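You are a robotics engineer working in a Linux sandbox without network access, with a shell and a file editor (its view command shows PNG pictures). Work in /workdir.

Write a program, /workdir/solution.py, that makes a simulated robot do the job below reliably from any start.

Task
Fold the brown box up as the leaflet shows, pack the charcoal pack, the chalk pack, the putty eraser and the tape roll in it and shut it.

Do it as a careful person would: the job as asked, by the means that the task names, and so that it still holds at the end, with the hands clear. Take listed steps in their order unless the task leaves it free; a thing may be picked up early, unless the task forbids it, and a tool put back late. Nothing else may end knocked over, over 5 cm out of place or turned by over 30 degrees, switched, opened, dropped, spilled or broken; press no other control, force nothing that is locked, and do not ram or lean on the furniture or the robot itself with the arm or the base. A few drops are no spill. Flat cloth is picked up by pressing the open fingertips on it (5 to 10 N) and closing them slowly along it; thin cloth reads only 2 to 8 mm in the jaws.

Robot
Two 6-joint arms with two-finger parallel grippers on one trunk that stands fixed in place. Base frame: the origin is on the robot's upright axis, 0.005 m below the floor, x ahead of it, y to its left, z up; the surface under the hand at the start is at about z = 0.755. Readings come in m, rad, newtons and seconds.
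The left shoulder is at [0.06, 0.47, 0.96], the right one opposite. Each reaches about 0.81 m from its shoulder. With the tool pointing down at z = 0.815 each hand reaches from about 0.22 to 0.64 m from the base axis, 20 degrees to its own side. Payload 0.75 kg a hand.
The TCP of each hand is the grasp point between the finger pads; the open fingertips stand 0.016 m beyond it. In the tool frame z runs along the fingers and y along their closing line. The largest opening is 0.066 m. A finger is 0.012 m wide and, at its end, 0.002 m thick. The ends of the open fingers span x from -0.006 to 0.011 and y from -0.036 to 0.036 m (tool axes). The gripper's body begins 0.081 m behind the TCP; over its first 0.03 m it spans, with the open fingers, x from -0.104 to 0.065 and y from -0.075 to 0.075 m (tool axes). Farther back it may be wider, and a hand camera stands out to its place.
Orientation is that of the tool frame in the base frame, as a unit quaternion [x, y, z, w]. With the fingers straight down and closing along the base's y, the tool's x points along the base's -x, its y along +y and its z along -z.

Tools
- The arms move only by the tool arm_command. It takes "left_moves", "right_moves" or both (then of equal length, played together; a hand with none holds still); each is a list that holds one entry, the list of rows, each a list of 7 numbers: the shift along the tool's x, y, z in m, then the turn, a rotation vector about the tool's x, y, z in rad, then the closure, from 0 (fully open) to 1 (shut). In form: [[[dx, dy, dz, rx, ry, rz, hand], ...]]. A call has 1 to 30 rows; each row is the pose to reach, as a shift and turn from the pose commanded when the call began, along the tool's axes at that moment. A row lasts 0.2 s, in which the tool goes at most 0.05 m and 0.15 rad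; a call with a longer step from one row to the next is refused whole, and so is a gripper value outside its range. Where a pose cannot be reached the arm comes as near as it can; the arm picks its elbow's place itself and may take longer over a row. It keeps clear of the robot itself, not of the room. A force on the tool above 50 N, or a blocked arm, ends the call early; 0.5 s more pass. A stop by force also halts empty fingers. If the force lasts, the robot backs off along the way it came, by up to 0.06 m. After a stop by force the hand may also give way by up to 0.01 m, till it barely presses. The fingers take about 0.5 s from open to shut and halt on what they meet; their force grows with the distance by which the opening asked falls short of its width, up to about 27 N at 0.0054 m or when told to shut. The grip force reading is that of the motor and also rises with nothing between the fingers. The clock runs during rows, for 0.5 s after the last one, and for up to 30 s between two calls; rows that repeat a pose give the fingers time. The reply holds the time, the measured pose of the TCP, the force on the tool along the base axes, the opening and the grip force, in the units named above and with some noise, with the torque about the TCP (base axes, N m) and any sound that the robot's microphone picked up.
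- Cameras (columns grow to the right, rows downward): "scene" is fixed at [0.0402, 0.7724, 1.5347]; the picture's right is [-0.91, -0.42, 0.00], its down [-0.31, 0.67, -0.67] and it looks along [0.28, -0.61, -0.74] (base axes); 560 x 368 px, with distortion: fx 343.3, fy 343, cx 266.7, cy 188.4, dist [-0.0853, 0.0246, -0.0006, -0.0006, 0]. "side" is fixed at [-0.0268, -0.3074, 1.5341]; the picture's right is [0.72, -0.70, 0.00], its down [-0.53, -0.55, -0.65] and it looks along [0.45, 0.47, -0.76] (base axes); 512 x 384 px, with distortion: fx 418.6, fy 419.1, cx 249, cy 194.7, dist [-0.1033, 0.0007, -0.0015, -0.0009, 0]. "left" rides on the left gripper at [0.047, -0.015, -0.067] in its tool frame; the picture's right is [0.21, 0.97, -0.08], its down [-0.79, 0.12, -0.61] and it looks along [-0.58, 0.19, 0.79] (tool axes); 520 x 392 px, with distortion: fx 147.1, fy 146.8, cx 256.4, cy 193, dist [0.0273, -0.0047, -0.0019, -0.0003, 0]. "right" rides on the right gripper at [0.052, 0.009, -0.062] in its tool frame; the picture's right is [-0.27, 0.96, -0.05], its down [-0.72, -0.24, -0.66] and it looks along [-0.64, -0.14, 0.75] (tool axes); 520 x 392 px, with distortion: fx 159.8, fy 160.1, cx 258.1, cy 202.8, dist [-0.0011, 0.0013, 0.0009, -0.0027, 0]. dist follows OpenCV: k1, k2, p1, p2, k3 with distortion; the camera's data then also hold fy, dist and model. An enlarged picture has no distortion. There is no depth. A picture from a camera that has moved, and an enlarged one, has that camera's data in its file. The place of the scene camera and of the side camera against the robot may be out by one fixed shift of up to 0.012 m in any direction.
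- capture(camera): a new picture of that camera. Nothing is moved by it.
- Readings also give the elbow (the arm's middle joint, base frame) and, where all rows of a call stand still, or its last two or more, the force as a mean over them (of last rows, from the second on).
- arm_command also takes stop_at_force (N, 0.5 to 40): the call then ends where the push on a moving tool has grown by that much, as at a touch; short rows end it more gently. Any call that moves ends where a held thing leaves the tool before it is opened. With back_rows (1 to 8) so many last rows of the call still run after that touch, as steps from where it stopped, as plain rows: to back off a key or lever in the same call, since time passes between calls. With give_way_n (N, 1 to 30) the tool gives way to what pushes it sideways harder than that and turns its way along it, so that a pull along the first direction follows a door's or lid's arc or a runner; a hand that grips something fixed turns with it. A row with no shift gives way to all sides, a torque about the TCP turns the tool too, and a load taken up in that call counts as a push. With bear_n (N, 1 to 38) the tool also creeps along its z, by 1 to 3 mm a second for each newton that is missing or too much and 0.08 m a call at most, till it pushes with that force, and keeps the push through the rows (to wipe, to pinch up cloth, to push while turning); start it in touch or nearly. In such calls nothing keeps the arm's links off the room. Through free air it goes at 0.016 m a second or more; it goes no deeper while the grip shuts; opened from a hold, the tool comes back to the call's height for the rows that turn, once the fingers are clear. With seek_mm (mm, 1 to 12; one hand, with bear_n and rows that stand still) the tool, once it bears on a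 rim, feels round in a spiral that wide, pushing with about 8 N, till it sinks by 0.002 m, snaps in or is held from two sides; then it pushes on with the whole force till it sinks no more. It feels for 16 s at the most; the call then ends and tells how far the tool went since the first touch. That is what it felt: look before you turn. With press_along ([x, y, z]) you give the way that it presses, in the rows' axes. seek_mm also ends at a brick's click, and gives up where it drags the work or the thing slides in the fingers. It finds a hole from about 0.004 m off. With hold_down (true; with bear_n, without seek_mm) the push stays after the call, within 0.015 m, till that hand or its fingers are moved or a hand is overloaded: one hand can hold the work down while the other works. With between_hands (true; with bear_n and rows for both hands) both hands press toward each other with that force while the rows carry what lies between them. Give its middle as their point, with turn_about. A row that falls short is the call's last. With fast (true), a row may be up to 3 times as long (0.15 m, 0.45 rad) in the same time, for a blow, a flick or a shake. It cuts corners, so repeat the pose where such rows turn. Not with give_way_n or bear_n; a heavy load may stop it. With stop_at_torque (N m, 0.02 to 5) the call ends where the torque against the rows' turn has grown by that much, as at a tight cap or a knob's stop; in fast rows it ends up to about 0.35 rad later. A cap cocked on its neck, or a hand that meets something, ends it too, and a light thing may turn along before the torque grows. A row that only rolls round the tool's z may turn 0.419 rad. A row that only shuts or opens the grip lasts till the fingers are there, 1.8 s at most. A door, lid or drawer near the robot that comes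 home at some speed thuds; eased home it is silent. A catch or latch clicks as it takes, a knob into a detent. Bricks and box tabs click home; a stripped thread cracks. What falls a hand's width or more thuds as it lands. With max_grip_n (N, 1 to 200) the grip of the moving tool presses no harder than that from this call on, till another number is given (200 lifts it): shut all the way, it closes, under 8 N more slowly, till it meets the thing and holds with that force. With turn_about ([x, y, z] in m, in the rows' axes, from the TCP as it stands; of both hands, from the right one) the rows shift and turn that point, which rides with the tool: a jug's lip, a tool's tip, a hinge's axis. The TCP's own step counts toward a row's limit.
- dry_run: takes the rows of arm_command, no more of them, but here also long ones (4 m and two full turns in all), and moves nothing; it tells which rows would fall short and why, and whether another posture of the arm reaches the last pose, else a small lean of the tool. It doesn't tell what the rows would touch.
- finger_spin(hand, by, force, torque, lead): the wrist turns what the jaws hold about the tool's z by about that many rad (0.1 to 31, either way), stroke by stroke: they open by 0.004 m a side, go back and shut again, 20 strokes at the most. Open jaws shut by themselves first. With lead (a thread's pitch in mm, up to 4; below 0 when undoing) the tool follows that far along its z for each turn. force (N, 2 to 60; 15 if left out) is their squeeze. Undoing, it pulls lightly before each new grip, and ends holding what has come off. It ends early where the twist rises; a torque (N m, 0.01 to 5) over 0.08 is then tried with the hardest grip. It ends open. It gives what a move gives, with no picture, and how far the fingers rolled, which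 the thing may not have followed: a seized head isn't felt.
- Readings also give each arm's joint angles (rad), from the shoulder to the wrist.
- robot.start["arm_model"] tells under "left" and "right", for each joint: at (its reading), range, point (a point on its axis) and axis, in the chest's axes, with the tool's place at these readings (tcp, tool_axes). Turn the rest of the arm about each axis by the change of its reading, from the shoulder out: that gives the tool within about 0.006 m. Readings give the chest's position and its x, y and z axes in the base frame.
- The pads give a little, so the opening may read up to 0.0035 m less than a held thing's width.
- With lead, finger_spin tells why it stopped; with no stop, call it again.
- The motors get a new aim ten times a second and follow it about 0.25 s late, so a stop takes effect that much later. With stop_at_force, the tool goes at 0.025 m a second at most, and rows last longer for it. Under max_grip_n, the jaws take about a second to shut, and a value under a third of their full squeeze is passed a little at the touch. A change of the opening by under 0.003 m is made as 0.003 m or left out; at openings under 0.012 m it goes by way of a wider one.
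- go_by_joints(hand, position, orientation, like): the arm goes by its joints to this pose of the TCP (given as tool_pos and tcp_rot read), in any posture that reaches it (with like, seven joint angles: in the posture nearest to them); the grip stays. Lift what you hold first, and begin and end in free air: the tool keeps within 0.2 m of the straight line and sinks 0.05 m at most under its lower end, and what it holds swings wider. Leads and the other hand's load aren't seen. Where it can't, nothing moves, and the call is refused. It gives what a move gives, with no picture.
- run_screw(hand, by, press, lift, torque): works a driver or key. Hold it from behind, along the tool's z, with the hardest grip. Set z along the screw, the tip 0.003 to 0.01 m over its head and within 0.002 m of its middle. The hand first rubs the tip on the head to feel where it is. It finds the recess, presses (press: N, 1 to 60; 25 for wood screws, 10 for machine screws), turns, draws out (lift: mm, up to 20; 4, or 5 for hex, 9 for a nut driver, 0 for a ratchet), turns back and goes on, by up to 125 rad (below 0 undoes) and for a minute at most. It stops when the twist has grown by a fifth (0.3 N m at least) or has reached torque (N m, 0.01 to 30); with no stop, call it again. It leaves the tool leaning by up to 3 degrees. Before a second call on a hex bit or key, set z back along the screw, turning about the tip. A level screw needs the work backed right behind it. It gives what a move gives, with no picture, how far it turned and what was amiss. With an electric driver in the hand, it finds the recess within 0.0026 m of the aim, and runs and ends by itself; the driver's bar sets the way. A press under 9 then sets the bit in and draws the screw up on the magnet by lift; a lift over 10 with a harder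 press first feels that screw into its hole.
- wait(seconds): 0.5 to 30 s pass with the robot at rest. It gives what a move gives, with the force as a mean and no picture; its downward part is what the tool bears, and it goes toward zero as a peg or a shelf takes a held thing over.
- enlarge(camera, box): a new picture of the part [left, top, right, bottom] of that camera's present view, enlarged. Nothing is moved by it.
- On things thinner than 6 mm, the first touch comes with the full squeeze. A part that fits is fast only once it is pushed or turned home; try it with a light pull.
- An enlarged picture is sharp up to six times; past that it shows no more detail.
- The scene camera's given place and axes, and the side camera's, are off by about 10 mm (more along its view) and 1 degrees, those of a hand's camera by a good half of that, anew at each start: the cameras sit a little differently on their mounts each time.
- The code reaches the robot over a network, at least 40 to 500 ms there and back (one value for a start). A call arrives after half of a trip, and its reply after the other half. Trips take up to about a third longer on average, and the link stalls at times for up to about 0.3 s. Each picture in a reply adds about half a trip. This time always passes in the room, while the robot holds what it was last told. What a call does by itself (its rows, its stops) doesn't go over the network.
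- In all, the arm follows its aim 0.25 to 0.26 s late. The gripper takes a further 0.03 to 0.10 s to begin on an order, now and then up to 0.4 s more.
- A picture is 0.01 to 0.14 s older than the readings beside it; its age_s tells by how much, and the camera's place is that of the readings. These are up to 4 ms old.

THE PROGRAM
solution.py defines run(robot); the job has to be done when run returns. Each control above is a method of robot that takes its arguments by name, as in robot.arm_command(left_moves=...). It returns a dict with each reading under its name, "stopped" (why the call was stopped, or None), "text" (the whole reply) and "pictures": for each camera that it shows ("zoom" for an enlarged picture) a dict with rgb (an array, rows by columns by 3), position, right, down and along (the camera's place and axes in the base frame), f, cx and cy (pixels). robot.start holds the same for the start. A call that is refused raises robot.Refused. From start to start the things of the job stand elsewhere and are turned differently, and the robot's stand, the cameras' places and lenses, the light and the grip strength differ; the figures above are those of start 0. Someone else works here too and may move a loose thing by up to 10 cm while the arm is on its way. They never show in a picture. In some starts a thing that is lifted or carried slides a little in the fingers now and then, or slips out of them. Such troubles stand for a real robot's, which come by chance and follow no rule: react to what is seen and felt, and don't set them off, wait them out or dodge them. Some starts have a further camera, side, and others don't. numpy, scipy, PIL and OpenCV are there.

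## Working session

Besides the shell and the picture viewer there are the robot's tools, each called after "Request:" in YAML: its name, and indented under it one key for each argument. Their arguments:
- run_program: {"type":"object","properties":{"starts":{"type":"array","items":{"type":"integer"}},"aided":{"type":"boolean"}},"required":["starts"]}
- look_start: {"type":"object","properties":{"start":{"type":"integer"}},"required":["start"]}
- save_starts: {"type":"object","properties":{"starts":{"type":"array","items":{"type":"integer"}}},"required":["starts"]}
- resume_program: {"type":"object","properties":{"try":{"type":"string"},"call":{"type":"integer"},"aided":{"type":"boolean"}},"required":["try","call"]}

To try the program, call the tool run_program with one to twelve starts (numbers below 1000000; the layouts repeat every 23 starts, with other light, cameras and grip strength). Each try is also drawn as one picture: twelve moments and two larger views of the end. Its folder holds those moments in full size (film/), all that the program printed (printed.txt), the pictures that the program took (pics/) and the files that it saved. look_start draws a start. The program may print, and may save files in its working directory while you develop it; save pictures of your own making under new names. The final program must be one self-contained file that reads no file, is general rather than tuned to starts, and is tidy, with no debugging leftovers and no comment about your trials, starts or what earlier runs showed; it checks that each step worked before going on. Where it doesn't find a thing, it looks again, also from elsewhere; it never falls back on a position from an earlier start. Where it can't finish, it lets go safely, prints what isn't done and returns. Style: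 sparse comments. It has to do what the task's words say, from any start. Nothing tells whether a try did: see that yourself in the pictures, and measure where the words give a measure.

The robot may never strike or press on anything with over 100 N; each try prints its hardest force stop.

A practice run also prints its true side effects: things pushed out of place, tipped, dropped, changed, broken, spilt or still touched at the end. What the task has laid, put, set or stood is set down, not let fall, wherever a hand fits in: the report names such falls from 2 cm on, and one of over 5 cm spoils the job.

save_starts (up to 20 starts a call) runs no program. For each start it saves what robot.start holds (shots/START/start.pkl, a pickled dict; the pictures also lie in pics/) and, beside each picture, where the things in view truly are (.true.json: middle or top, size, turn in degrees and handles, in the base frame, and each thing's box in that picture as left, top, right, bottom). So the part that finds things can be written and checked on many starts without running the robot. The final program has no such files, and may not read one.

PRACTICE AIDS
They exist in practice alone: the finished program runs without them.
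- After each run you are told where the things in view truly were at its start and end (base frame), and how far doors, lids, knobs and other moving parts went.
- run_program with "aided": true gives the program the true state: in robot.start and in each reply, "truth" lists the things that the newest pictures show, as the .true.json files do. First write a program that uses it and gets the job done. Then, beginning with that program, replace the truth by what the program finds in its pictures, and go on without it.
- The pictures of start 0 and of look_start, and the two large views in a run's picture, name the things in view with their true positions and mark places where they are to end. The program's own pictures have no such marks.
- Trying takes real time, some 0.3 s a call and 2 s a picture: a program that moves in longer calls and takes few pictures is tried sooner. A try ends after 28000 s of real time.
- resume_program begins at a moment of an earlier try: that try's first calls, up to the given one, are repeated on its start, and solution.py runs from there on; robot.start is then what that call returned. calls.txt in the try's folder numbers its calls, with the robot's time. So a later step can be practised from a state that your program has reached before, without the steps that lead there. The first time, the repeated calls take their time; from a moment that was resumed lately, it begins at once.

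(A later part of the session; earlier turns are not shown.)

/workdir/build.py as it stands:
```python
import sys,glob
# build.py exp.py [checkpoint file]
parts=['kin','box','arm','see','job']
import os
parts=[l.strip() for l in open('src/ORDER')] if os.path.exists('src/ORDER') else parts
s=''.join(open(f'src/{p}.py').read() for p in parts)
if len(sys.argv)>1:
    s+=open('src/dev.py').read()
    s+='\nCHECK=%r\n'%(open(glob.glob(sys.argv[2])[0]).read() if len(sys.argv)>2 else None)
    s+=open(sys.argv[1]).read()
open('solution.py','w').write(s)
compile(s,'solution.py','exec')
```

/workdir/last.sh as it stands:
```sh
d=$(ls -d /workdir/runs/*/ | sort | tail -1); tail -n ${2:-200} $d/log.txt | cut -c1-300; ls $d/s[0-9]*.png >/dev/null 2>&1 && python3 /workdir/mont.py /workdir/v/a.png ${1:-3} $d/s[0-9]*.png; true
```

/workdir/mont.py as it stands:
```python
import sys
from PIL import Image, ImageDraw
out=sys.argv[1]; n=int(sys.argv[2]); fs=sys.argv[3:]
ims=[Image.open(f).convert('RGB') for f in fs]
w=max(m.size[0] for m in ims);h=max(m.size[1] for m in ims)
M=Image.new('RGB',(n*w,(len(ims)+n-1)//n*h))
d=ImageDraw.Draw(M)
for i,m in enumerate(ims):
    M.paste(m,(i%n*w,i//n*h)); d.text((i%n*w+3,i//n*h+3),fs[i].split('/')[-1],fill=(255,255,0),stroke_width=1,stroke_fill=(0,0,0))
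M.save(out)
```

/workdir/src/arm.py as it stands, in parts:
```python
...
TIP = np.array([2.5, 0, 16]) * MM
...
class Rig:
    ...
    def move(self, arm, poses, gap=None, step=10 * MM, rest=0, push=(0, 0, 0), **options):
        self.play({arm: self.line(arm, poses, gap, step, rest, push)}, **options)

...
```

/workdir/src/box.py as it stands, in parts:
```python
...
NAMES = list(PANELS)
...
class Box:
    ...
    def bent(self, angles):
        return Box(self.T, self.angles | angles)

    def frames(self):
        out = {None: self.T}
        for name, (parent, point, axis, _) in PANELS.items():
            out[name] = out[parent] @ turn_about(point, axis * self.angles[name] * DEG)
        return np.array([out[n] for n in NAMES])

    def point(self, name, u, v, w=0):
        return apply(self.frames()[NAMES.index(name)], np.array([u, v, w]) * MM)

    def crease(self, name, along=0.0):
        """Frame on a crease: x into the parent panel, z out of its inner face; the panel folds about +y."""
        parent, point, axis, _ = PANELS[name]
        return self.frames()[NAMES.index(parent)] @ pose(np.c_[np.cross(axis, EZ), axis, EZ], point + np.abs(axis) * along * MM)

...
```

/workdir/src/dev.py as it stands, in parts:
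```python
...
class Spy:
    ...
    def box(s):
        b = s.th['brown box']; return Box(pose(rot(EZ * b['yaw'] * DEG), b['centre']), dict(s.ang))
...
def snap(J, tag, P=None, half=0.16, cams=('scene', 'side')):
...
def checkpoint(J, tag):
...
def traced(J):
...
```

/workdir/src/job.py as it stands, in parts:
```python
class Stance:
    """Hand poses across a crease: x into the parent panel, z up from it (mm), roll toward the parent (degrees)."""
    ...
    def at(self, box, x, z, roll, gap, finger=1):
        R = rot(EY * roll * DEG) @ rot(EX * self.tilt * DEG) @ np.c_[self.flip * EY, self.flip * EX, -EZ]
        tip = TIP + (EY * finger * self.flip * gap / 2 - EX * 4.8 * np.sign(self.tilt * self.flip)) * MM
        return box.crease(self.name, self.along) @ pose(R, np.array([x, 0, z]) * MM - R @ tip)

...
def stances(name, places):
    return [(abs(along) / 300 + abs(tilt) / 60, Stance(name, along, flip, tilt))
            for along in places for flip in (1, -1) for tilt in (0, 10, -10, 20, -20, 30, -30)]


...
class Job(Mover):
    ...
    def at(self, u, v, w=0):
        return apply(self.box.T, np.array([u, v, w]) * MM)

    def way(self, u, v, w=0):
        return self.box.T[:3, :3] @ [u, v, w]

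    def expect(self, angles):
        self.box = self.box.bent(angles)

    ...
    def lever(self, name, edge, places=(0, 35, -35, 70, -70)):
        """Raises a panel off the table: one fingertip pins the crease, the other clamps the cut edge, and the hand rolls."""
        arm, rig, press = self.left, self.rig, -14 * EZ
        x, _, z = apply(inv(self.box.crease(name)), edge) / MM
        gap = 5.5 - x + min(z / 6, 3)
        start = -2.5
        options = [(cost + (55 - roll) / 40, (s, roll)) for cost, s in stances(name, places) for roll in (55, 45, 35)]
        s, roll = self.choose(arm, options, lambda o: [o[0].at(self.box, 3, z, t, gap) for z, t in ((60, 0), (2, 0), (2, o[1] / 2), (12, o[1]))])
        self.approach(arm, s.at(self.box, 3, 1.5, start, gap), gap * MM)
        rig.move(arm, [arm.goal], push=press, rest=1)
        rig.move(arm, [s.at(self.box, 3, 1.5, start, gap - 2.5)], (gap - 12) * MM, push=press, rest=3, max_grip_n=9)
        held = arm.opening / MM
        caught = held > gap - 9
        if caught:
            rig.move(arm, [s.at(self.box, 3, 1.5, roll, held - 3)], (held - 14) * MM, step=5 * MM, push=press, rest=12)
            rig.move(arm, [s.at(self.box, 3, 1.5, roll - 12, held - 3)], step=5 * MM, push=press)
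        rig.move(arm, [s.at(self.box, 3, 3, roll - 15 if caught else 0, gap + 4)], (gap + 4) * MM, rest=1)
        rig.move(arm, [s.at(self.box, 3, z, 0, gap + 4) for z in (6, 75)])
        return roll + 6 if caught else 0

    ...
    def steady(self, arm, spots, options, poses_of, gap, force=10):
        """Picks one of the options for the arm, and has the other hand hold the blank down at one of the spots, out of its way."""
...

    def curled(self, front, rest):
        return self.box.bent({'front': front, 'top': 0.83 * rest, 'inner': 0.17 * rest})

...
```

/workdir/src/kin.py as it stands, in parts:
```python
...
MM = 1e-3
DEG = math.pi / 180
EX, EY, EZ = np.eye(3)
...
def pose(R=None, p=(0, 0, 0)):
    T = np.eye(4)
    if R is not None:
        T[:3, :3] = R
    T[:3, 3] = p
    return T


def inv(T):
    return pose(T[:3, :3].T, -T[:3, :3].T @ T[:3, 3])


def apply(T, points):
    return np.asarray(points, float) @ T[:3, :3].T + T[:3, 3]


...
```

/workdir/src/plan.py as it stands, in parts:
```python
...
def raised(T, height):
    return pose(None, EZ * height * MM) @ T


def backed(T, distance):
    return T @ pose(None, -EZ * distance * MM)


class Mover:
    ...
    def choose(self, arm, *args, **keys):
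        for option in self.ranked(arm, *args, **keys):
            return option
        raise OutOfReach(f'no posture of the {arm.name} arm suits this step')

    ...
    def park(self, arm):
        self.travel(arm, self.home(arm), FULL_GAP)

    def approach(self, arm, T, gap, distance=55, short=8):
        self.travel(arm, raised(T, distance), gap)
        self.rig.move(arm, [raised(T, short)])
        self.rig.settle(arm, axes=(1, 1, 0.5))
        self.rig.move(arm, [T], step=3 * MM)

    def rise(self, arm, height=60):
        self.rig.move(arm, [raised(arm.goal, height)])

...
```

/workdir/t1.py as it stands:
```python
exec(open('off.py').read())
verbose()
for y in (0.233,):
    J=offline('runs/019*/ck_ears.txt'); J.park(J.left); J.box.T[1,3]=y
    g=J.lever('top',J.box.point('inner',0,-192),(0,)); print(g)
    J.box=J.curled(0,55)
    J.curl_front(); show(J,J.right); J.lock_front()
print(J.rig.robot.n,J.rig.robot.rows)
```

Request:
resume_program:
  try: "020_start2"
  call: 204
  aided: true

```text
start 2: the program ran to its end; ended at 568 s after 68 calls; force stops 0; side effects: kit box front is still touched; kit box inner is still touched; picture: runs/023_start2/film.png
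truly, at the start (base frame, m): brown box middle [0.425, 0.055, 0.745], turned -12.0 degrees; charcoal pack middle [0.48, -0.273, 0.76], turned 85.0 degrees; brown box inside top [0.426, 0.057, 0.746], turned -12.0 degrees; chalk pack middle [0.393, -0.245, 0.76], turned -92.0 degrees; putty eraser middle [0.332, -0.24, 0.759], turned -142.0 degrees; tape roll middle [0.276, -0.197, 0.76], turned 174.0 degrees; brown box left side middle [0.314, 0.078, 0.745], turned to 0.0 degrees (shut 90.0, open 0.0); brown box left front ear middle [0.289, -0.041, 0.745], turned to -0.0 degrees (shut 90.0, open 0.0); brown box front wall middle [0.401, -0.062, 0.745], turned to -0.0 degrees (shut 90.0, open 0.0); brown box wall top middle [0.396, -0.087, 0.745], turned to 0.0 degrees (shut 90.0, open 0.0); brown box inner wall middle [0.391, -0.112, 0.745], turned to 0.0 degrees (shut 90.0, open 0.0); brown box left back ear middle [0.338, 0.194, 0.745], turned to 0.0 degrees (shut 90.0, open 0.0); brown box back wall middle [0.45, 0.172, 0.745], turned to -0.0 degrees (shut 90.0, open 0.0); brown box right side middle [0.537, 0.032, 0.745], turned to 0.0 degrees (shut 90.0, open 0.0); red drape middle [0.322, -0.421, 0.762], its own corners [[0.293, -0.4, 0.744], [0.235, -0.459, 0.76], [0.382, -0.494, 0.744], [0.361, -0.339, 0.744]], 28% lying open; brown box right front ear middle [0.512, -0.087, 0.745], turned to -0.0 degrees (shut 90.0, open 0.0)
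truly, at the end (base frame, m): brown box middle [0.418, 0.233, 0.789], turned 0.0 degrees; charcoal pack middle [0.48, -0.273, 0.76], turned 85.0 degrees; brown box inside top [0.418, 0.235, 0.79], turned 0.0 degrees; chalk pack middle [0.393, -0.245, 0.76], turned -92.0 degrees; putty eraser middle [0.332, -0.24, 0.759], turned -142.0 degrees; tape roll middle [0.276, -0.197, 0.76], turned 174.0 degrees; brown box right front ear middle [0.481, 0.145, 0.83], turned to 88.8 degrees (shut 90.0, open 0.0); brown box inner wall middle [0.417, 0.165, 0.843], turned to 54.7 degrees (shut 90.0, open 0.0); brown box wall top middle [0.417, 0.143, 0.854], turned to 66.3 degrees (shut 90.0, open 0.0); brown box front wall middle [0.417, 0.139, 0.83], turned to 81.6 degrees (shut 90.0, open 0.0); brown box right side middle [0.51, 0.236, 0.812], turned to 87.7 degrees (shut 90.0, open 0.0); brown box left front ear middle [0.353, 0.145, 0.83], turned to 88.8 degrees (shut 90.0, open 0.0); brown box left side middle [0.325, 0.238, 0.812], turned to 87.7 degrees (shut 90.0, open 0.0); brown box right back ear middle [0.511, 0.353, 0.789], turned to -1.0 degrees (shut 90.0, open 0.0); brown box back wall middle [0.419, 0.35, 0.768], turned to 2.6 degrees (shut 90.0, open 0.0); brown box left back ear middle [0.326, 0.354, 0.789], turned to -1.1 degrees (shut 90.0, open 0.0)
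truly, parts that move: brown box left side turns from 90 (shut) to 0 (open) degrees: 0 at the start, 0 to 92.1 on the way, 87.7 at the end; brown box left front ear turns from 90 (shut) to 0 (open) degrees: -0 at the start, -0 to 128 on the way, 88.8 at the end; brown box front wall turns from 90 (shut) to 0 (open) degrees: -0 at the start, -0.1 to 84.8 on the way, 81.6 at the end; brown box wall top turns from 90 (shut) to 0 (open) degrees: 0 at the start, 0 to 89.2 on the way, 66.3 at the end; brown box inner wall turns from 90 (shut) to 0 (open) degrees: 0 at the start, 0 to 70.9 on the way, 54.7 at the end; brown box left back ear turns from 90 (shut) to 0 (open) degrees: 0 at the start, -1.1 to 0 on the way, -1.1 at the end; brown box back wall turns from 90 (shut) to 0 (open) degrees: -0 at the start, -1.8 to 2.6 on the way, 2.6 at the end; brown box right side turns from 90 (shut) to 0 (open) degrees: 0 at the start, 0 to 91.7 on the way, 87.7 at the end
```

```bash
cd /workdir && ./last.sh 2 | sed 's/ s-=81 fe-=89 s+=82 fe+=88//'
```

```text
#208 lever:9 l e[1,-1,0] g0 [-0.9,-164.8,0.1] F[13,-15,20] o55.1 box [412,233,745] -1 t0 top=19 inner=5
#209 lever:10 l e[1,-3,0] g4 [-0.8,-161.8,0.4] F[-2,-1,4] o44.3 box [413,234,745] -1 t0 top=19 inner=6
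#210 lever:16 l e[-1,1,0] g0 [1.3,-168.8,2.6] F[17,-20,-8] o59.0 box [413,234,745] -1 t0 top=19 inner=6
#211 lever:17 l e[0,-1,0] g0 [-0.2,-167.1,74.6] F[-2,2,-8] o59.0 box [413,234,745] -1 t0 top=19 inner=6
#215 LOOK [413, 234] -1 inner=6 top=19 fe+=88 fe-=89 s+=82 s-=81
#221 lever:9 l e[0,-1,0] g0 [-0.3,-164.8,0.1] F[13,-14,20] o55.1 box [413,234,745] -1 t0 top=19 inner=6
#222 lever:10 l e[1,-3,0] g8 [-0.6,-161.3,0.2] F[8,-11,6] o47.9 box [413,234,745] -1 t0 top=19 inner=6
#223 lever:14 l e[1,-1,1] g7 [-1.2,-150.3,18.7] F[-6,-2,21] o38.2 box [413,237,745] -1 t0 top=46 inner=41 s-=81 fe-=88 s+=82 fe+=88
#224 lever:15 l e[1,0,0] g5 [-1.2,-154.8,17.0] F[-3,0,3] o36.0 box [413,237,745] -1 t0 top=38 inner=37 s-=81 fe-=88 s+=82 fe+=88
#225 lever:16 l e[1,-1,0] g0 [-0.8,-160.3,22.0] F[-3,2,-6] o59.0 box [413,239,745] -1 t0 top=23 inner=19 s-=81 fe-=88 s+=82 fe+=88
#226 lever:17 l e[1,-1,0] g0 [-1.3,-167.3,75.2] F[-1,1,-8] o59.0 box [413,239,745] -1 t0 top=23 inner=19 s-=81 fe-=88 s+=82 fe+=88
#230 LOOK [413, 239] -1 inner=19 top=23 fe+=88 fe-=88 s+=82 s-=81
CHECKPOINT lev call 230
#237 steady:9 l e[0,0,0] g13 [-29.6,60.3,1.5] F[6,-4,21] o0.0 box [413,239,745] -1 t0 s-=81 fe-=88 s+=82 fe+=88
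#242 curl_front:23 r e[1,-1,2] g16 [-77.5,-111.8,53.5] F[-7,-18,5] o0.0 box [413,239,745] -1 t0 front=34 top=66 inner=38 s-=81 fe-=88 s+=82 fe+=88
#243 curl_front:24 r e[0,-1,-2] g17 [-76.1,-72.1,48.3] F[-10,-18,10] o0.0 box [413,239,745] -1 t0 front=71 top=79 inner=33 s-=90 fe-=128 s+=90 fe+=126
#248 LOOK [413, 239] -1 fe-=128 inner=33 top=78 front=71 s-=90 fe+=127 s+=90
CHECKPOINT pin call 248
#253 lock_front:16 l e[0,0,0] g0 [55.4,-88.5,48.1] F[1,0,15] o24.5 box [413,239,745] -1 t0 front=70 top=89 inner=22 s-=90 fe-=127 s+=90 fe+=126
#254 lock_front:17 r e[-1,0,1] g17 [-74.8,-94.1,92.5] F[10,19,-8] o0.0 box [413,239,745] -1 t0 front=68 top=89 inner=22 s-=90 fe-=126 s+=90 fe+=124
#256 lock_front:19 l e[0,1,0] g0 [55.6,-89.4,47.9] F[13,-8,23] o24.5 box [413,239,745] -1 t0 front=68 top=89 inner=23 s-=90 fe-=125 s+=90 fe+=124
#257 lock_front:20 l e[-5,-5,-2] g2 [60.4,-69.3,49.8] F[21,-18,8] o25.9 box [417,246,745] 0 t0 front=84 top=81 inner=20 s-=90 fe-=124 s+=90 fe+=122
#259 lock_front:22 l e[-3,-1,-3] g0 [58.7,-72.2,54.6] F[14,-7,-3] o24.8 box [416,247,745] 0 t0 front=78 top=77 inner=26 s-=86 fe-=106 s+=86 fe+=104
#260 lock_front:24 l e[-2,-2,0] g0 [57.9,-86.4,56.9] F[-18,11,6] o56.2 box [415,248,745] 0 t0 front=76 top=79 inner=29 s-=89 fe-=101 s+=89 fe+=99
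#261 lock_front:26 l e[-3,-3,-8] g3 [58.5,-88.5,42.3] F[-25,18,15] o54.7 box [415,248,745] 0 t0 front=76 top=79 inner=38 s-=92 fe-=99 s+=92 fe+=97
#262 lock_front:26 l e[-5,3,-19] g22 [60.8,-89.3,42.2] F[19,-13,10] o33.5 box [417,240,745] -1 t0 front=78 top=64 inner=57 s-=92 fe-=99 s+=89 fe+=91
#263 lock_front:26 l e[-6,-2,-23] g19 [61.4,-91.1,41.8] F[-27,23,27] o32.4 box [417,239,747] 0 t1 front=79 top=58 inner=65 back=-2 s-=92 fe-=98 s+=89 fe+=90
#264 lock_front:27 l e[-6,-1,-22] g18 [62.2,-92.7,41.4] F[-1,5,30] o32.0 box [418,238,748] 0 t2 front=78 top=54 inner=71 back=-2 s-=92 fe-=97 s+=89 fe+=89
#265 lock_front:28 l e[-2,1,-5] g0 [57.2,-81.4,26.7] F[15,-11,-4] o44.3 box [418,238,745] 0 t0 front=85 top=73 inner=57 s-=88 fe-=89 s+=88 fe+=89
#270 LOOK [418, 233] 0 fe+=89 inner=55 top=66 front=82 s+=88 fe-=89 s-=88 back=3
CHECKPOINT front call 272
CHECKPOINT end call 272
```

```bash
cd /workdir && grep -l "=16[01]" runs/*/log.txt runs/*/printed.txt; for r in 015 016; do echo == $r; sed -n '/^CHECK=/,$p' runs/${r}_start2/solution.py | tail -n +2 | cut -c1-220 | tail -22; cat runs/${r}_start2/log.txt | cut -c1-150 | tail -22; done
```

```text
== 015
    J.box=spy.box()
    rig.move(L,[P(3,12,-15,42)],42*MM); b('lean')
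    for g in (30,24,18,12,6,0):
        rig.move(L,[P(0,9,-15,max(g,3))],g*MM,step=2*MM,rest=1,max_grip_n=20); b(f'close{g}')
    snap(J,'a',J.at(-110,0,20),0.07,('side','left'))
    J.box=spy.box(); T0=L.goal
    for t in (0,25,40,55):
        rig.move(L,[turn_about(J.at(-91.5,0,0),J.way(0,t+15)*DEG)@T0],step=3*MM); b(f'turn{t}')
    snap(J,'b',J.at(-80,0,20),0.07,('side','left'))
    checkpoint(J,'f')
    for t in (40,20,0):
        rig.move(L,[turn_about(J.at(-91.5,0,0),J.way(0,t+15)*DEG)@T0],step=3*MM); b(f'turn{t}')
    rig.move(L,[L.goal],30*MM,rest=3); b('open')
    J.box=spy.box(); a0=spy.ang['side',-1]
    rig.move(L,[A(30,a0,a0-90,30,0)]);rig.move(L,[L.goal],0,rest=5,max_grip_n=200); b('grip')
    for t in (0,25,40,55):
        rig.move(L,[A(30,t+83,t,3,0)],step=3*MM); b(f'turn{t}')
    rig.move(L,[A(30,138,t,g,-1,1.5) for t,g in ((45,10),(30,18),(15,26),(0,34))],np.array([10,18,26,34])*MM,step=4*MM); b('handover',-1)
    for a in (150,160,170,178):
        rig.move(L,[A(30,a,0,34,-1,1.5)],step=2*MM,push=-6*EZ,rest=1); b(f'press{a}',-1)
    for a in (150,130,110,90,70):
        rig.move(L,[A(30,a,0,40,-1,1.5)],40*MM,step=2*MM); b(f'back{a}',-1)
#53 roll g7.2 [-87.3,-0.9,3.5] F[-23,14,26] o33.8 box [408,163,745] -9 t0 s-=92
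#54 unroll g8.2 [-93.4,-0.5,5.3] F[8,-5,8] o31.3 box [408,163,745] -9 t0 s-=60
#55 off g0.0 [-89.3,1.1,3.8] F[15,-8,-9] o48.2 box [409,163,745] -9 t0 s-=46
#56 lean g0.0 [-88.2,0.1,12.1] F[11,-10,-8] o42.5 box [409,163,745] -9 t0 s-=46
#57 close30 g0.0 [-91.3,0.3,8.7] F[-7,6,6] o30.2 box [409,163,745] -9 t0 s-=46
#58 close24 g0.0 [-91.7,1.2,8.8] F[-9,8,4] o24.5 box [409,163,745] -9 t0 s-=46
#59 close18 g0.0 [-92.3,-0.2,9.1] F[-9,8,5] o18.0 box [414,163,745] -8 t0 s-=46
#60 close12 g0.1 [-89.1,-0.1,10.5] F[0,2,6] o12.2 box [417,162,746] -8 t1 s-=54
  #61 ! stopped in row 3 (left hand): the held thing left the tool; the commanded pose is now the measured one
rig, J.rig.left, J.rig.right, spy)
         ~~~~~~~~~~^^^^^^^^^^^^^^^^^^^^^^^^^^^^^^^^^^^^^^^^
  File "solution.py", line 749, in experiment
    rig.move(L,[P(0,9,-15,max(g,3))],g*MM,step=2*MM,rest=1,max_grip_n=20); b(f'close{g}')
    ~~~~~~~~^^^^^^^^^^^^^^^^^^^^^^^^^^^^^^^^^^^^^^^^^^^^^^^^^^^^^^^^^^^^^
  File "solution.py", line 408, in move
    self.play({arm: self.line(arm, poses, gap, step, rest, push)}, **options)
    ~~~~~~~~~^^^^^^^^^^^^^^^^^^^^^^^^^^^^^^^^^^^^^^^^^^^^^^^^^^^^^^^^^^^^^^^^
  File "solution.py", line 395, in play
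    raise Stopped(reply['stopped'])
<run_path>.Stopped: stopped in row 3 (left hand): the held thing left the tool; the commanded pose is now the measured one

CHECKPOINT end call 61
== 016
    for g in (6,3,0):
        rig.move(L,[P(0,9,-15,max(g,3))],g*MM,step=2*MM,rest=1,max_grip_n=20); b(f'close{g}')
    snap(J,'a',J.at(-110,0,20),0.07,('side','left'))
    J.box=spy.box(); T0=L.goal
    for t in (0,25,40,55):
        rig.move(L,[turn_about(J.at(-91.5,0,0),J.way(0,t+15)*DEG)@T0],step=3*MM); b(f'turn{t}')
    snap(J,'b',J.at(-80,0,20),0.07,('side','left'))
    checkpoint(J,'f')
    spy.wait(seconds=10)
    for t in (40,20,0):
        rig.move(L,[turn_about(J.at(-91.5,0,0),J.way(0,t+15)*DEG)@T0],step=3*MM); b(f'turn{t}')
    rig.move(L,[L.goal],30*MM,rest=3); b('open')
    J.box=spy.box(); a0=spy.ang['side',-1]
    rig.move(L,[A(30,a0,a0-90,30,0)]);rig.move(L,[L.goal],0,rest=5,max_grip_n=200); b('grip')
    for t in (0,25,40,55):
        rig.move(L,[A(30,t+83,t,3,0)],step=3*MM); b(f'turn{t}')
    rig.move(L,[A(30,138,t,g,-1,1.5) for t,g in ((45,10),(30,18),(15,26),(0,34))],np.array([10,18,26,34])*MM,step=4*MM); b('handover',-1)
    for a in (150,160,170,178):
        rig.move(L,[A(30,a,0,34,-1,1.5)],step=2*MM,push=-6*EZ,rest=1); b(f'press{a}',-1)
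    spy.wait(seconds=10)
    for a in (150,130,110,90,70):
        rig.move(L,[A(30,a,0,40,-1,1.5)],40*MM,step=2*MM); b(f'back{a}',-1)
#71 turn55 g21.7 [-84.3,0.2,11.7] F[-23,11,14] o2.5 box [414,162,748] -9 t2 s-=138 fe-=-5 be-=-5 s+=2
CHECKPOINT f call 73
#75 turn40 g22.3 [-88.2,2.3,9.5] F[18,-10,-9] o2.2 box [412,163,746] -9 t1 s-=128
#76 turn20 g22.4 [-91.0,2.2,10.3] F[14,-8,-7] o2.2 box [411,163,746] -9 t0 s-=109
#77 turn0 g21.6 [-94.2,1.4,11.0] F[13,-8,-6] o2.2 box [412,162,746] -9 t0 s-=90
#78 open g0.1 [-80.4,1.1,10.9] F[-4,3,-1] o29.9 box [412,162,745] -9 t0 s-=82
#80 grip g21.9 [-96.0,0.6,28.8] F[12,-10,-1] o2.2 box [412,163,745] -9 t0 s-=82
#81 turn0 g21.7 [-94.0,0.4,29.1] F[-11,8,4] o2.2 box [410,163,745] -9 t0 s-=90
#82 turn25 g21.8 [-82.1,1.3,27.0] F[-15,8,3] o2.2 box [410,163,745] -9 t0 s-=114
#83 turn40 g22.0 [-75.2,0.4,23.2] F[-18,9,4] o2.2 box [411,163,746] -9 t1 s-=129
#84 turn55 g22.2 [-69.9,0.1,19.5] F[-24,9,8] o2.5 box [412,162,746] -9 t1 s-=140 fe-=-7 be-=-7
#85 handover g2.0 [-71.0,-0.5,22.7] F[11,-9,-2] o32.8 box [420,161,745] -8 t0 s-=124
#86 press150 g1.7 [-68.2,0.7,16.7] F[-15,8,14] o33.1 box [420,161,745] -8 t0 s-=138 fe-=-4 be-=-4
#87 press160 g2.8 [-66.5,0.6,14.7] F[-18,9,20] o33.8 box [420,161,745] -8 t0 s-=143 fe-=-14 be-=-14
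#88 press170 g4.1 [-65.2,0.4,13.4] F[-20,12,28] o34.2 box [420,161,745] -8 t0 s-=147 fe-=-24 be-=-24
#89 press178 g5.5 [-64.3,0.6,12.3] F[-21,12,32] o34.6 box [420,161,745] -8 t0 s-=150 fe-=-35 be-=-36
#91 back150 g0.3 [-67.7,-0.1,16.8] F[9,-7,-6] o40.0 box [421,161,745] -8 t0 s-=137 fe-=-42 be-=-42
#92 back130 g0.2 [-75.4,0.6,22.8] F[13,-8,-8] o40.0 box [424,161,745] -8 t0 s-=107 fe-=-42 be-=-42
#93 back110 g0.1 [-83.8,1.1,27.3] F[14,-10,-7] o40.0 box [425,161,745] -8 t0 s-=96 fe-=-42 be-=-42
#94 back90 g0.0 [-93.1,1.1,28.4] F[14,-10,-6] o40.0 box [425,161,745] -8 t0 s-=96 fe-=-42 be-=-42
#95 back70 g0.1 [-104.3,1.1,27.0] F[13,-9,-6] o40.0 box [425,161,745] -8 t0 s-=96 fe-=-42 be-=-42
CHECKPOINT end call 95
```

```bash
cd /workdir && python3 - <<'EOF'
s=open('src/job.py').read()
s=s.replace("caught = held > gap - 9","caught = held > gap - 15").replace("(gap - 12) * MM, push=press, rest=3","(gap - 19) * MM, push=press, rest=3")
s=s[:s.index('    def curled')]+'''    def curled(self, front, bend):
        """The box with the front wall at this angle, and the two creases of its top bent this far together."""
        top, inner = self.box.angles['top'], self.box.angles['inner']
        more = bend - top - inner
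        return self.box.bent({'front': front, 'top': top + 0.8 * more, 'inner': inner + 0.2 * more})

    def curl_front(self):
        """The right hand pushes the front wall up and over by the inner wall, and pins it there."""
        arm, rig, chain = self.right, self.rig, ['front', 'top', 'inner']
        first = self.box.angles['top'] + self.box.angles['inner']
        rising = [(0, first), (4, max(first, 52)), (14, 60), (30, 64), (50, 66), (66, 68)]
        over = [(78, 69), (85, 73), (86, 85), (86, 97)]
        local = inv(self.box.crease('front'))

        def path(option):
            s, rolls = option
            poses = []
            for (front, bend), roll in zip(rising + over, np.interp(range(10), (0, 5), rolls)):
                x, _, z = apply(local, self.curled(front, bend).point('inner', 0, -192, -1.5)) / MM
                slope = max(front + bend, 113 + roll) * DEG
                poses.append(s.at(self.box, x + 17 * math.cos(slope) - math.sin(slope), max(z - 17 * math.sin(slope), 4), roll, 0))
            ahead = pose(None, self.way(0, -14 * MM)) @ poses[0]
            return [raised(ahead, 50), ahead] + poses

        options = [(abs(tilt) / 100 + abs(along + 76) / 200 + abs(a + 45) / 100 + abs(b + 45) / 100, (Stance('front', along, flip, tilt), (a, b)))
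                   for along in (-76, -50) for flip in (1, -1) for tilt in (0, 12, -12, 24, -24) for a, b in ((-45, -45), (-35, -45), (-35, -58))]
        self.park(self.left)
        poses = path(self.steady(arm, [self.at(u, v, 1.5) for u in (-30, 30) for v in (20, 60)], options, path, 0, 14))
        self.approach(arm, poses[1], 0)
        rig.move(arm, poses[2:-len(over)], step=5 * MM, push=self.way(0, 1.5, -1), rest=1)
        self.box = self.curled(*rising[-1])
        self.look(chain)
        T = arm.tool
        tip = apply(T, TIP)
        spot = apply(inv(self.box.frames()[NAMES.index('inner')]), tip) / MM
        for stage in over:
            rig.move(arm, [pose(None, self.curled(*stage).point('inner', *spot) - tip) @ T], step=3 * MM, push=-3.5 * EZ, rest=1)
        self.box = self.curled(*over[-1])
        self.rise(self.left, 80)
        self.look(chain)

    def lock_front(self):
        arm, rig = self.left, self.rig

        def astride(s, angle):
            """The inner fingertip on the inner wall as it hangs at this angle below level, the outer one at the front wall."""
            a, radius = angle * DEG, 26 + angle / 12
            x = 7 - max(0, 60 - angle) / 20 + radius * math.cos(a) + 1.5 * math.sin(a)
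            z = 47.5 - angle / 36 - radius * math.sin(a) + 1.5 * math.cos(a)
            gap = x + 1.5 + np.clip(55 - angle, 0, 28) / 2
            return s.at(self.box, x, z, 0, gap), gap * MM

        s = self.choose(arm, stances('front', (0, 20, 40, 60)), lambda s: [raised(astride(s, 0)[0], 40), astride(s, 30)[0]], 45 * MM)
        T, gap = astride(s, 0)
        self.approach(arm, raised(T, 3), gap, 40)
        poses, gaps = zip(*[astride(s, a) for a in range(5, 91, 5)])
        rig.move(arm, poses[:6], gaps[:6], step=3 * MM, push=-5 * EZ, max_grip_n=200)
        rig.move(self.right, [raised(backed(self.right.goal, 30), 25)])
        self.park(self.right)
        for i in (6, 9, 12, 15):
            rig.move(arm, poses[i:i + 3], gaps[i:i + 3], step=3 * MM, push=-9 * EZ)
        rig.move(arm, [arm.goal], 2 * MM, push=-12 * EZ, rest=6)
        rig.move(arm, [s.at(self.box, 40, 20, 0, 60)], 60 * MM, step=3 * MM, rest=2)
        self.rise(arm, 70)
        self.expect({'front': 90, 'top': 90, 'inner': 90})
        self.look(['front', 'top', 'inner'])
'''
open('src/job.py','w').write(s)
EOF
cat > src/e2.py <<'EOF'
Job.look=true_look
def experiment(J,rig,L,R,spy):
    traced(J)
    J.curl_front()
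    checkpoint(J,'pin')
    J.lock_front()
    snap(J,'end')
    checkpoint(J,'front')
EOF
sed -i 's/curled(0,55)/curled(0,42)/' t1.py; python3 t1.py && python3 build.py src/e2.py 'runs/023*/ck_lev.txt'
```

```text
lever left tip [   0. -167.   -1.] z [ 0.    0.06 -1.  ] x [-1.  0.  0.] q [ 0.86  0.93  1.09 -0.04  1.16  0.88] clear 31
61
steady left tip [-30.  60.   1.] z [-0.  0. -1.] x [-0.88  0.48  0.  ] q [ 0.5   0.47  2.02 -0.    0.65 -0.  ] clear 34
curl_front right tip [ -76. -189.   16.] z [-0.    0.71 -0.71] x [-1. -0.  0.] q [ 0.91  0.77  1.62  1.41  0.45 -0.32] clear 35
 right tip [-76. -67.  48.] z [-0.    0.71 -0.71] x [-1. -0.  0.] q [1.05 1.01 0.99 0.74 0.55 0.52] clear 62
lock_front left tip [ 55. -89.  54.] z [-0.34 -0.   -0.94] x [-0.94  0.    0.34] q [0.59 1.04 0.72 0.19 1.66 0.58] clear 6
37 274
```

Request:
resume_program:
  try: "023_start2"
  call: 230
  aided: true

```text
start 2: the program ran to its end; ended at 563 s after 46 calls; force stops 0; side effects: none; picture: runs/024_start2/film.png
truly, at the start (base frame, m): brown box middle [0.425, 0.055, 0.745], turned -12.0 degrees; charcoal pack middle [0.48, -0.273, 0.76], turned 85.0 degrees; brown box inside top [0.426, 0.057, 0.746], turned -12.0 degrees; chalk pack middle [0.393, -0.245, 0.76], turned -92.0 degrees; putty eraser middle [0.332, -0.24, 0.759], turned -142.0 degrees; tape roll middle [0.276, -0.197, 0.76], turned 174.0 degrees; brown box left side middle [0.314, 0.078, 0.745], turned to 0.0 degrees (shut 90.0, open 0.0); brown box left front ear middle [0.289, -0.041, 0.745], turned to -0.0 degrees (shut 90.0, open 0.0); brown box front wall middle [0.401, -0.062, 0.745], turned to -0.0 degrees (shut 90.0, open 0.0); brown box wall top middle [0.396, -0.087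, 0.745], turned to 0.0 degrees (shut 90.0, open 0.0); brown box inner wall middle [0.391, -0.112, 0.745], turned to 0.0 degrees (shut 90.0, open 0.0); brown box left back ear middle [0.338, 0.194, 0.745], turned to 0.0 degrees (shut 90.0, open 0.0); brown box back wall middle [0.45, 0.172, 0.745], turned to -0.0 degrees (shut 90.0, open 0.0); brown box right side middle [0.537, 0.032, 0.745], turned to 0.0 degrees (shut 90.0, open 0.0); red drape middle [0.322, -0.421, 0.762], its own corners [[0.293, -0.4, 0.744], [0.235, -0.459, 0.76], [0.382, -0.494, 0.744], [0.361, -0.339, 0.744]], 28% lying open; brown box right front ear middle [0.512, -0.087, 0.745], turned to -0.0 degrees (shut 90.0, open 0.0)
truly, at the end (base frame, m): brown box middle [0.414, 0.243, 0.745], turned 0.0 degrees; charcoal pack middle [0.48, -0.273, 0.76], turned 85.0 degrees; brown box inside top [0.414, 0.245, 0.746], turned 0.0 degrees; chalk pack middle [0.393, -0.245, 0.76], turned -92.0 degrees; putty eraser middle [0.332, -0.24, 0.759], turned -142.0 degrees; tape roll middle [0.276, -0.197, 0.76], turned 174.0 degrees; brown box right front ear middle [0.48, 0.149, 0.771], turned to 88.3 degrees (shut 90.0, open 0.0); brown box inner wall middle [0.414, 0.14, 0.799], turned to 39.8 degrees (shut 90.0, open 0.0); brown box wall top middle [0.413, 0.12, 0.784], turned to 54.4 degrees (shut 90.0, open 0.0); brown box front wall middle [0.414, 0.133, 0.763], turned to 52.4 degrees (shut 90.0, open 0.0); brown box right side middle [0.509, 0.243, 0.767], turned to 81.7 degrees (shut 90.0, open 0.0); brown box left front ear middle [0.347, 0.15, 0.771], turned to 88.5 degrees (shut 90.0, open 0.0); brown box left side middle [0.319, 0.244, 0.767], turned to 81.3 degrees (shut 90.0, open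 0.0); brown box right back ear middle [0.51, 0.361, 0.767], turned to -1.1 degrees (shut 90.0, open 0.0); brown box back wall middle [0.415, 0.362, 0.745], turned to -0.0 degrees (shut 90.0, open 0.0); brown box left back ear middle [0.32, 0.362, 0.767], turned to -1.1 degrees (shut 90.0, open 0.0)
truly, parts that move: brown box left side turns from 90 (shut) to 0 (open) degrees: 0 at the start, 0 to 90 on the way, 81.3 at the end; brown box left front ear turns from 90 (shut) to 0 (open) degrees: -0 at the start, -0 to 99.4 on the way, 88.5 at the end; brown box front wall turns from 90 (shut) to 0 (open) degrees: -0 at the start, -0.1 to 90.8 on the way, 52.4 at the end; brown box wall top turns from 90 (shut) to 0 (open) degrees: 0 at the start, 0 to 96.7 on the way, 54.4 at the end; brown box inner wall turns from 90 (shut) to 0 (open) degrees: 0 at the start, 0 to 73.6 on the way, 39.8 at the end; brown box left back ear turns from 90 (shut) to 0 (open) degrees: 0 at the start, -1.1 to 0 on the way, -1.1 at the end; brown box back wall turns from 90 (shut) to 0 (open) degrees: -0 at the start, -0.1 to 0.7 on the way, -0 at the end; brown box right side turns from 90 (shut) to 0 (open) degrees: 0 at the start, 0 to 90 on the way, 81.7 at the end
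```

```bash
cd /workdir && ./last.sh 2 | sed 's/ s-=81 fe-=88 s+=82 fe+=88//'
```

```text
#238 steady:9 l e[-1,3,0] g13 [-28.6,57.0,1.5] F[11,-5,16] o0.0 box [413,239,745] -1 t0
#242 curl_front:23 r e[2,-1,0] g16 [-78.2,-94.8,68.1] F[-9,-18,4] o0.0 box [413,239,745] -1 t0 front=51 top=53 inner=36
#246 LOOK [413, 239] -1 fe-=88 inner=36 top=53 s-=81 front=51 s+=82 fe+=88
#247 curl_front:30 r e[0,4,8] g16 [-78.1,-75.3,65.1] F[-9,-21,5] o0.0 box [413,239,745] -1 t0 front=68 top=55 inner=34
#248 curl_front:30 r e[0,3,6] g16 [-78.1,-64.1,60.9] F[-11,-21,6] o0.0 box [413,239,745] -1 t0 front=78 top=55 inner=34
#249 curl_front:30 r e[0,1,2] g16 [-78.0,-58.0,56.0] F[-10,-19,8] o0.0 box [413,239,745] -1 t0 front=84 top=54 inner=36 s-=82 fe-=94 s+=82 fe+=92
#250 curl_front:30 r e[0,-1,-3] g17 [-78.1,-54.1,51.9] F[-8,-16,10] o0.0 box [413,239,745] -1 t0 front=89 top=53 inner=39 s-=82 fe-=99 s+=82 fe+=97
#255 LOOK [412, 239] -1 fe-=99 inner=40 s-=83 top=54 front=89 fe+=97 s+=83
CHECKPOINT pin call 255
#260 lock_front:15 l e[0,0,-2] g0 [55.6,-88.4,37.6] F[-10,4,10] o45.0 box [412,239,745] -1 t0 front=91 top=71 inner=46 s-=88 fe-=96 s+=88 fe+=96
#261 lock_front:16 r e[1,2,4] g17 [-77.9,-78.4,90.7] F[4,11,-9] o0.0 box [412,239,745] -1 t0 front=91 top=75 inner=45 s-=88 fe-=95 s+=88 fe+=94
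#263 lock_front:19 l e[-1,-2,6] g0 [56.4,-83.8,22.2] F[6,-3,9] o35.3 box [412,239,745] -1 t0 front=90 top=90 inner=48 s-=89 fe-=92 s+=89 fe+=92
  #264 ! stopped in row 3 (left hand): the held thing left the tool; the commanded pose is now the measured one
#265 lock_front:19 l e[-1,0,10] g0 [56.2,-85.6,11.6] F[-2,2,7] o26.6 box [412,240,745] -1 t0 front=88 top=97 inner=59 s-=90 fe-=90 s+=90 fe+=90
#266 lock_front:19 l e[-1,-2,5] g13 [56.4,-86.5,11.1] F[-25,18,13] o22.3 box [412,240,745] -1 t0 front=89 top=94 inner=65 s-=90 fe-=90 s+=90 fe+=90
#267 lock_front:19 l e[-2,-5,2] g19 [57.1,-87.7,11.3] F[-26,22,16] o20.9 box [413,239,745] -1 t0 front=88 top=90 inner=72 s-=90 fe-=90 s+=90 fe+=90
#268 lock_front:20 l e[-2,-5,2] g17 [57.2,-88.1,11.2] F[-25,21,22] o20.2 box [413,239,745] -1 t0 front=88 top=88 inner=74 s-=90 fe-=90 s+=90 fe+=90
#269 lock_front:21 l e[1,0,4] g0 [54.9,-86.9,18.0] F[12,-8,-7] o60.5 box [413,240,747] -1 t1 front=59 top=55 inner=40
#274 LOOK [414, 243] 0 fe+=88 inner=40 top=54 front=52 s+=82 fe-=88 s-=81
CHECKPOINT front call 276
CHECKPOINT end call 276
```

```bash
cd /workdir && python3 - <<'EOF'
s=open('src/job.py').read()
old=s[s.index("        poses, gaps = zip(*[astride(s, a) for a in range(5, 91, 5)])"):s.index("        rig.move(arm, [s.at(self.box, 40, 20, 0, 60)]")]
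new='''        poses, gaps = zip(*[astride(s, a) for a in range(5, 31, 5)])
        rig.move(arm, poses, gaps, step=3 * MM, push=-5 * EZ, max_grip_n=200)
        rig.move(self.right, [raised(backed(self.right.goal, 30), 25)])
        self.park(self.right)

        def pinch(steps, **options):
            rig.move(arm, [s.at(self.box, -1.5, z, 0, max(g, 9), -1) for z, g in steps], [g * MM for _, g in steps], step=1.5 * MM, **options)

        pinch([(28, 35), (24, 28)], push=-3 * EZ)
        pinch([(24, 20)])
        pinch([(24, 14)])
        pinch([(24, 9), (24, 3)], rest=3, max_grip_n=9)
        for z in (20, 16, 12):
            pinch([(z, 3)], push=-10 * EZ, rest=1)
        pinch([(12, 3)], push=-18 * EZ, rest=1)
        pinch([(12, 3)], push=-18 * EZ, rest=4, max_grip_n=200)
'''
s=s.replace(old,new)
open('src/job.py','w').write(s)
EOF
cat > src/e2.py <<'EOF'
Job.look=true_look
def experiment(J,rig,L,R,spy):
    traced(J)
    J.lock_front()
    snap(J,'end')
    checkpoint(J,'front')
EOF
python3 t1.py | tail -1 && python3 build.py src/e2.py 'runs/024*/ck_pin.txt'
```

```text
41 297
```

Request:
resume_program:
  try: "024_start2"
  call: 255
  aided: true

```text
start 2: the program ran to its end; ended at 567 s after 23 calls; force stops 0; side effects: none; picture: runs/025_start2/film.png
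truly, at the start (base frame, m): brown box middle [0.425, 0.055, 0.745], turned -12.0 degrees; charcoal pack middle [0.48, -0.273, 0.76], turned 85.0 degrees; brown box inside top [0.426, 0.057, 0.746], turned -12.0 degrees; chalk pack middle [0.393, -0.245, 0.76], turned -92.0 degrees; putty eraser middle [0.332, -0.24, 0.759], turned -142.0 degrees; tape roll middle [0.276, -0.197, 0.76], turned 174.0 degrees; brown box left side middle [0.314, 0.078, 0.745], turned to 0.0 degrees (shut 90.0, open 0.0); brown box left front ear middle [0.289, -0.041, 0.745], turned to -0.0 degrees (shut 90.0, open 0.0); brown box front wall middle [0.401, -0.062, 0.745], turned to -0.0 degrees (shut 90.0, open 0.0); brown box wall top middle [0.396, -0.087, 0.745], turned to 0.0 degrees (shut 90.0, open 0.0); brown box inner wall middle [0.391, -0.112, 0.745], turned to 0.0 degrees (shut 90.0, open 0.0); brown box left back ear middle [0.338, 0.194, 0.745], turned to 0.0 degrees (shut 90.0, open 0.0); brown box back wall middle [0.45, 0.172, 0.745], turned to -0.0 degrees (shut 90.0, open 0.0); brown box right side middle [0.537, 0.032, 0.745], turned to 0.0 degrees (shut 90.0, open 0.0); red drape middle [0.322, -0.421, 0.762], its own corners [[0.293, -0.4, 0.744], [0.235, -0.459, 0.76], [0.382, -0.494, 0.744], [0.361, -0.339, 0.744]], 28% lying open; brown box right front ear middle [0.512, -0.087, 0.745], turned to -0.0 degrees (shut 90.0, open 0.0)
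truly, at the end (base frame, m): brown box middle [0.414, 0.244, 0.745], turned -1.0 degrees; charcoal pack middle [0.48, -0.273, 0.76], turned 85.0 degrees; brown box inside top [0.414, 0.246, 0.746], turned -1.0 degrees; chalk pack middle [0.393, -0.245, 0.76], turned -92.0 degrees; putty eraser middle [0.332, -0.24, 0.759], turned -142.0 degrees; tape roll middle [0.276, -0.197, 0.76], turned 174.0 degrees; brown box right front ear middle [0.479, 0.149, 0.771], turned to 88.3 degrees (shut 90.0, open 0.0); brown box inner wall middle [0.413, 0.14, 0.8], turned to 39.7 degrees (shut 90.0, open 0.0); brown box wall top middle [0.412, 0.121, 0.784], turned to 53.3 degrees (shut 90.0, open 0.0); brown box front wall middle [0.413, 0.133, 0.763], turned to 52.4 degrees (shut 90.0, open 0.0); brown box right side middle [0.509, 0.243, 0.767], turned to 81.7 degrees (shut 90.0, open 0.0); brown box left front ear middle [0.346, 0.151, 0.771], turned to 88.6 degrees (shut 90.0, open 0.0); brown box left side middle [0.319, 0.245, 0.767], turned to 81.3 degrees (shut 90.0, open 0.0); brown box right back ear middle [0.511, 0.361, 0.767], turned to -1.1 degrees (shut 90.0, open 0.0); brown box back wall middle [0.415, 0.363, 0.745], turned to -0.0 degrees (shut 90.0, open 0.0); brown box left back ear middle [0.32, 0.364, 0.767], turned to -1.1 degrees (shut 90.0, open 0.0)
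truly, parts that move: brown box left side turns from 90 (shut) to 0 (open) degrees: 0 at the start, 0 to 89.2 on the way, 81.3 at the end; brown box left front ear turns from 90 (shut) to 0 (open) degrees: -0 at the start, -0 to 99.4 on the way, 88.6 at the end; brown box front wall turns from 90 (shut) to 0 (open) degrees: -0 at the start, -0 to 90.7 on the way, 52.4 at the end; brown box wall top turns from 90 (shut) to 0 (open) degrees: 0 at the start, 0 to 91.1 on the way, 53.3 at the end; brown box inner wall turns from 90 (shut) to 0 (open) degrees: 0 at the start, 0 to 70 on the way, 39.7 at the end; brown box left back ear turns from 90 (shut) to 0 (open) degrees: 0 at the start, -1.1 to 0 on the way, -1.1 at the end; brown box back wall turns from 90 (shut) to 0 (open) degrees: -0 at the start, -0.1 to 1 on the way, -0 at the end; brown box right side turns from 90 (shut) to 0 (open) degrees: 0 at the start, 0 to 89.2 on the way, 81.7 at the end
```

```bash
cd /workdir && ./last.sh 2 | sed 's/ s-=81 fe-=88 s+=82 fe+=88//'
```

```text
#259 lock_front:15 l e[0,0,-2] g0 [55.3,-87.9,36.9] F[3,-4,11] o45.4 box [412,239,745] -1 t0 front=91 top=71 inner=46 s-=87 fe-=95 s+=87 fe+=95
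#260 lock_front:16 r e[-1,0,1] g16 [-76.2,-76.5,93.6] F[11,22,-7] o0.0 box [412,239,745] -1 t0 front=91 top=73 inner=46 s-=87 fe-=94 s+=87 fe+=94
#262 pinch:1 l e[0,1,-5] g5 [56.0,-85.5,31.0] F[-23,16,8] o29.5 box [413,239,745] -1 t0 front=88 top=83 inner=50 s-=88 fe-=90 s+=88 fe+=90
#263 pinch:1 l e[0,0,-5] g2 [55.7,-88.5,30.4] F[-22,14,5] o20.9 box [413,240,745] -1 t0 front=88 top=90 inner=58 s-=89 fe-=90 s+=89 fe+=90
#264 pinch:1 l e[0,-1,-5] g10 [55.8,-90.2,30.2] F[0,0,6] o16.9 box [413,240,745] -1 t0 front=88 top=90 inner=65 s-=89 fe-=90 s+=89 fe+=90
#265 pinch:1 l e[-1,-2,-5] g9 [56.6,-91.7,30.2] F[-26,18,5] o16.2 box [414,239,745] -1 t0 front=88 top=90 inner=67 s-=89 fe-=90 s+=89 fe+=90
#266 pinch:1 l e[-1,-2,-8] g8 [56.9,-92.1,29.2] F[-6,6,26] o15.1 box [414,238,745] -1 t0 front=89 top=91 inner=70 s-=89 fe-=90 s+=89 fe+=90
#267 pinch:1 l e[-2,-1,-11] g8 [57.1,-92.2,29.0] F[-14,12,28] o15.1 box [414,238,745] -1 t0 front=89 top=91 inner=70 s-=89 fe-=90 s+=89 fe+=90
#268 pinch:1 l e[-2,-1,-15] g8 [57.2,-92.3,29.0] F[-20,16,32] o15.1 box [414,238,745] -1 t0 front=89 top=91 inner=70 s-=89 fe-=90 s+=89 fe+=90
#269 pinch:1 l e[-2,-1,-15] g9 [57.4,-92.3,28.6] F[-17,13,40] o15.1 box [414,238,745] -1 t0 front=89 top=91 inner=70 s-=89 fe-=90 s+=89 fe+=90
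#270 pinch:1 l e[-2,-1,-15] g22 [57.5,-92.3,28.6] F[-13,10,41] o14.8 box [414,238,745] -1 t0 front=89 top=91 inner=70 s-=89 fe-=90 s+=89 fe+=90
#271 lock_front:30 l e[1,-1,0] g0 [54.5,-85.4,21.3] F[29,-20,-6] o59.8 box [413,242,748] -1 t2 front=59 top=54 inner=40 s-=81 fe-=89 s+=82 fe+=88
#276 LOOK [414, 244] -1 fe+=88 inner=40 top=53 front=52 s+=82 fe-=89 s-=81
CHECKPOINT front call 278
CHECKPOINT end call 278
```

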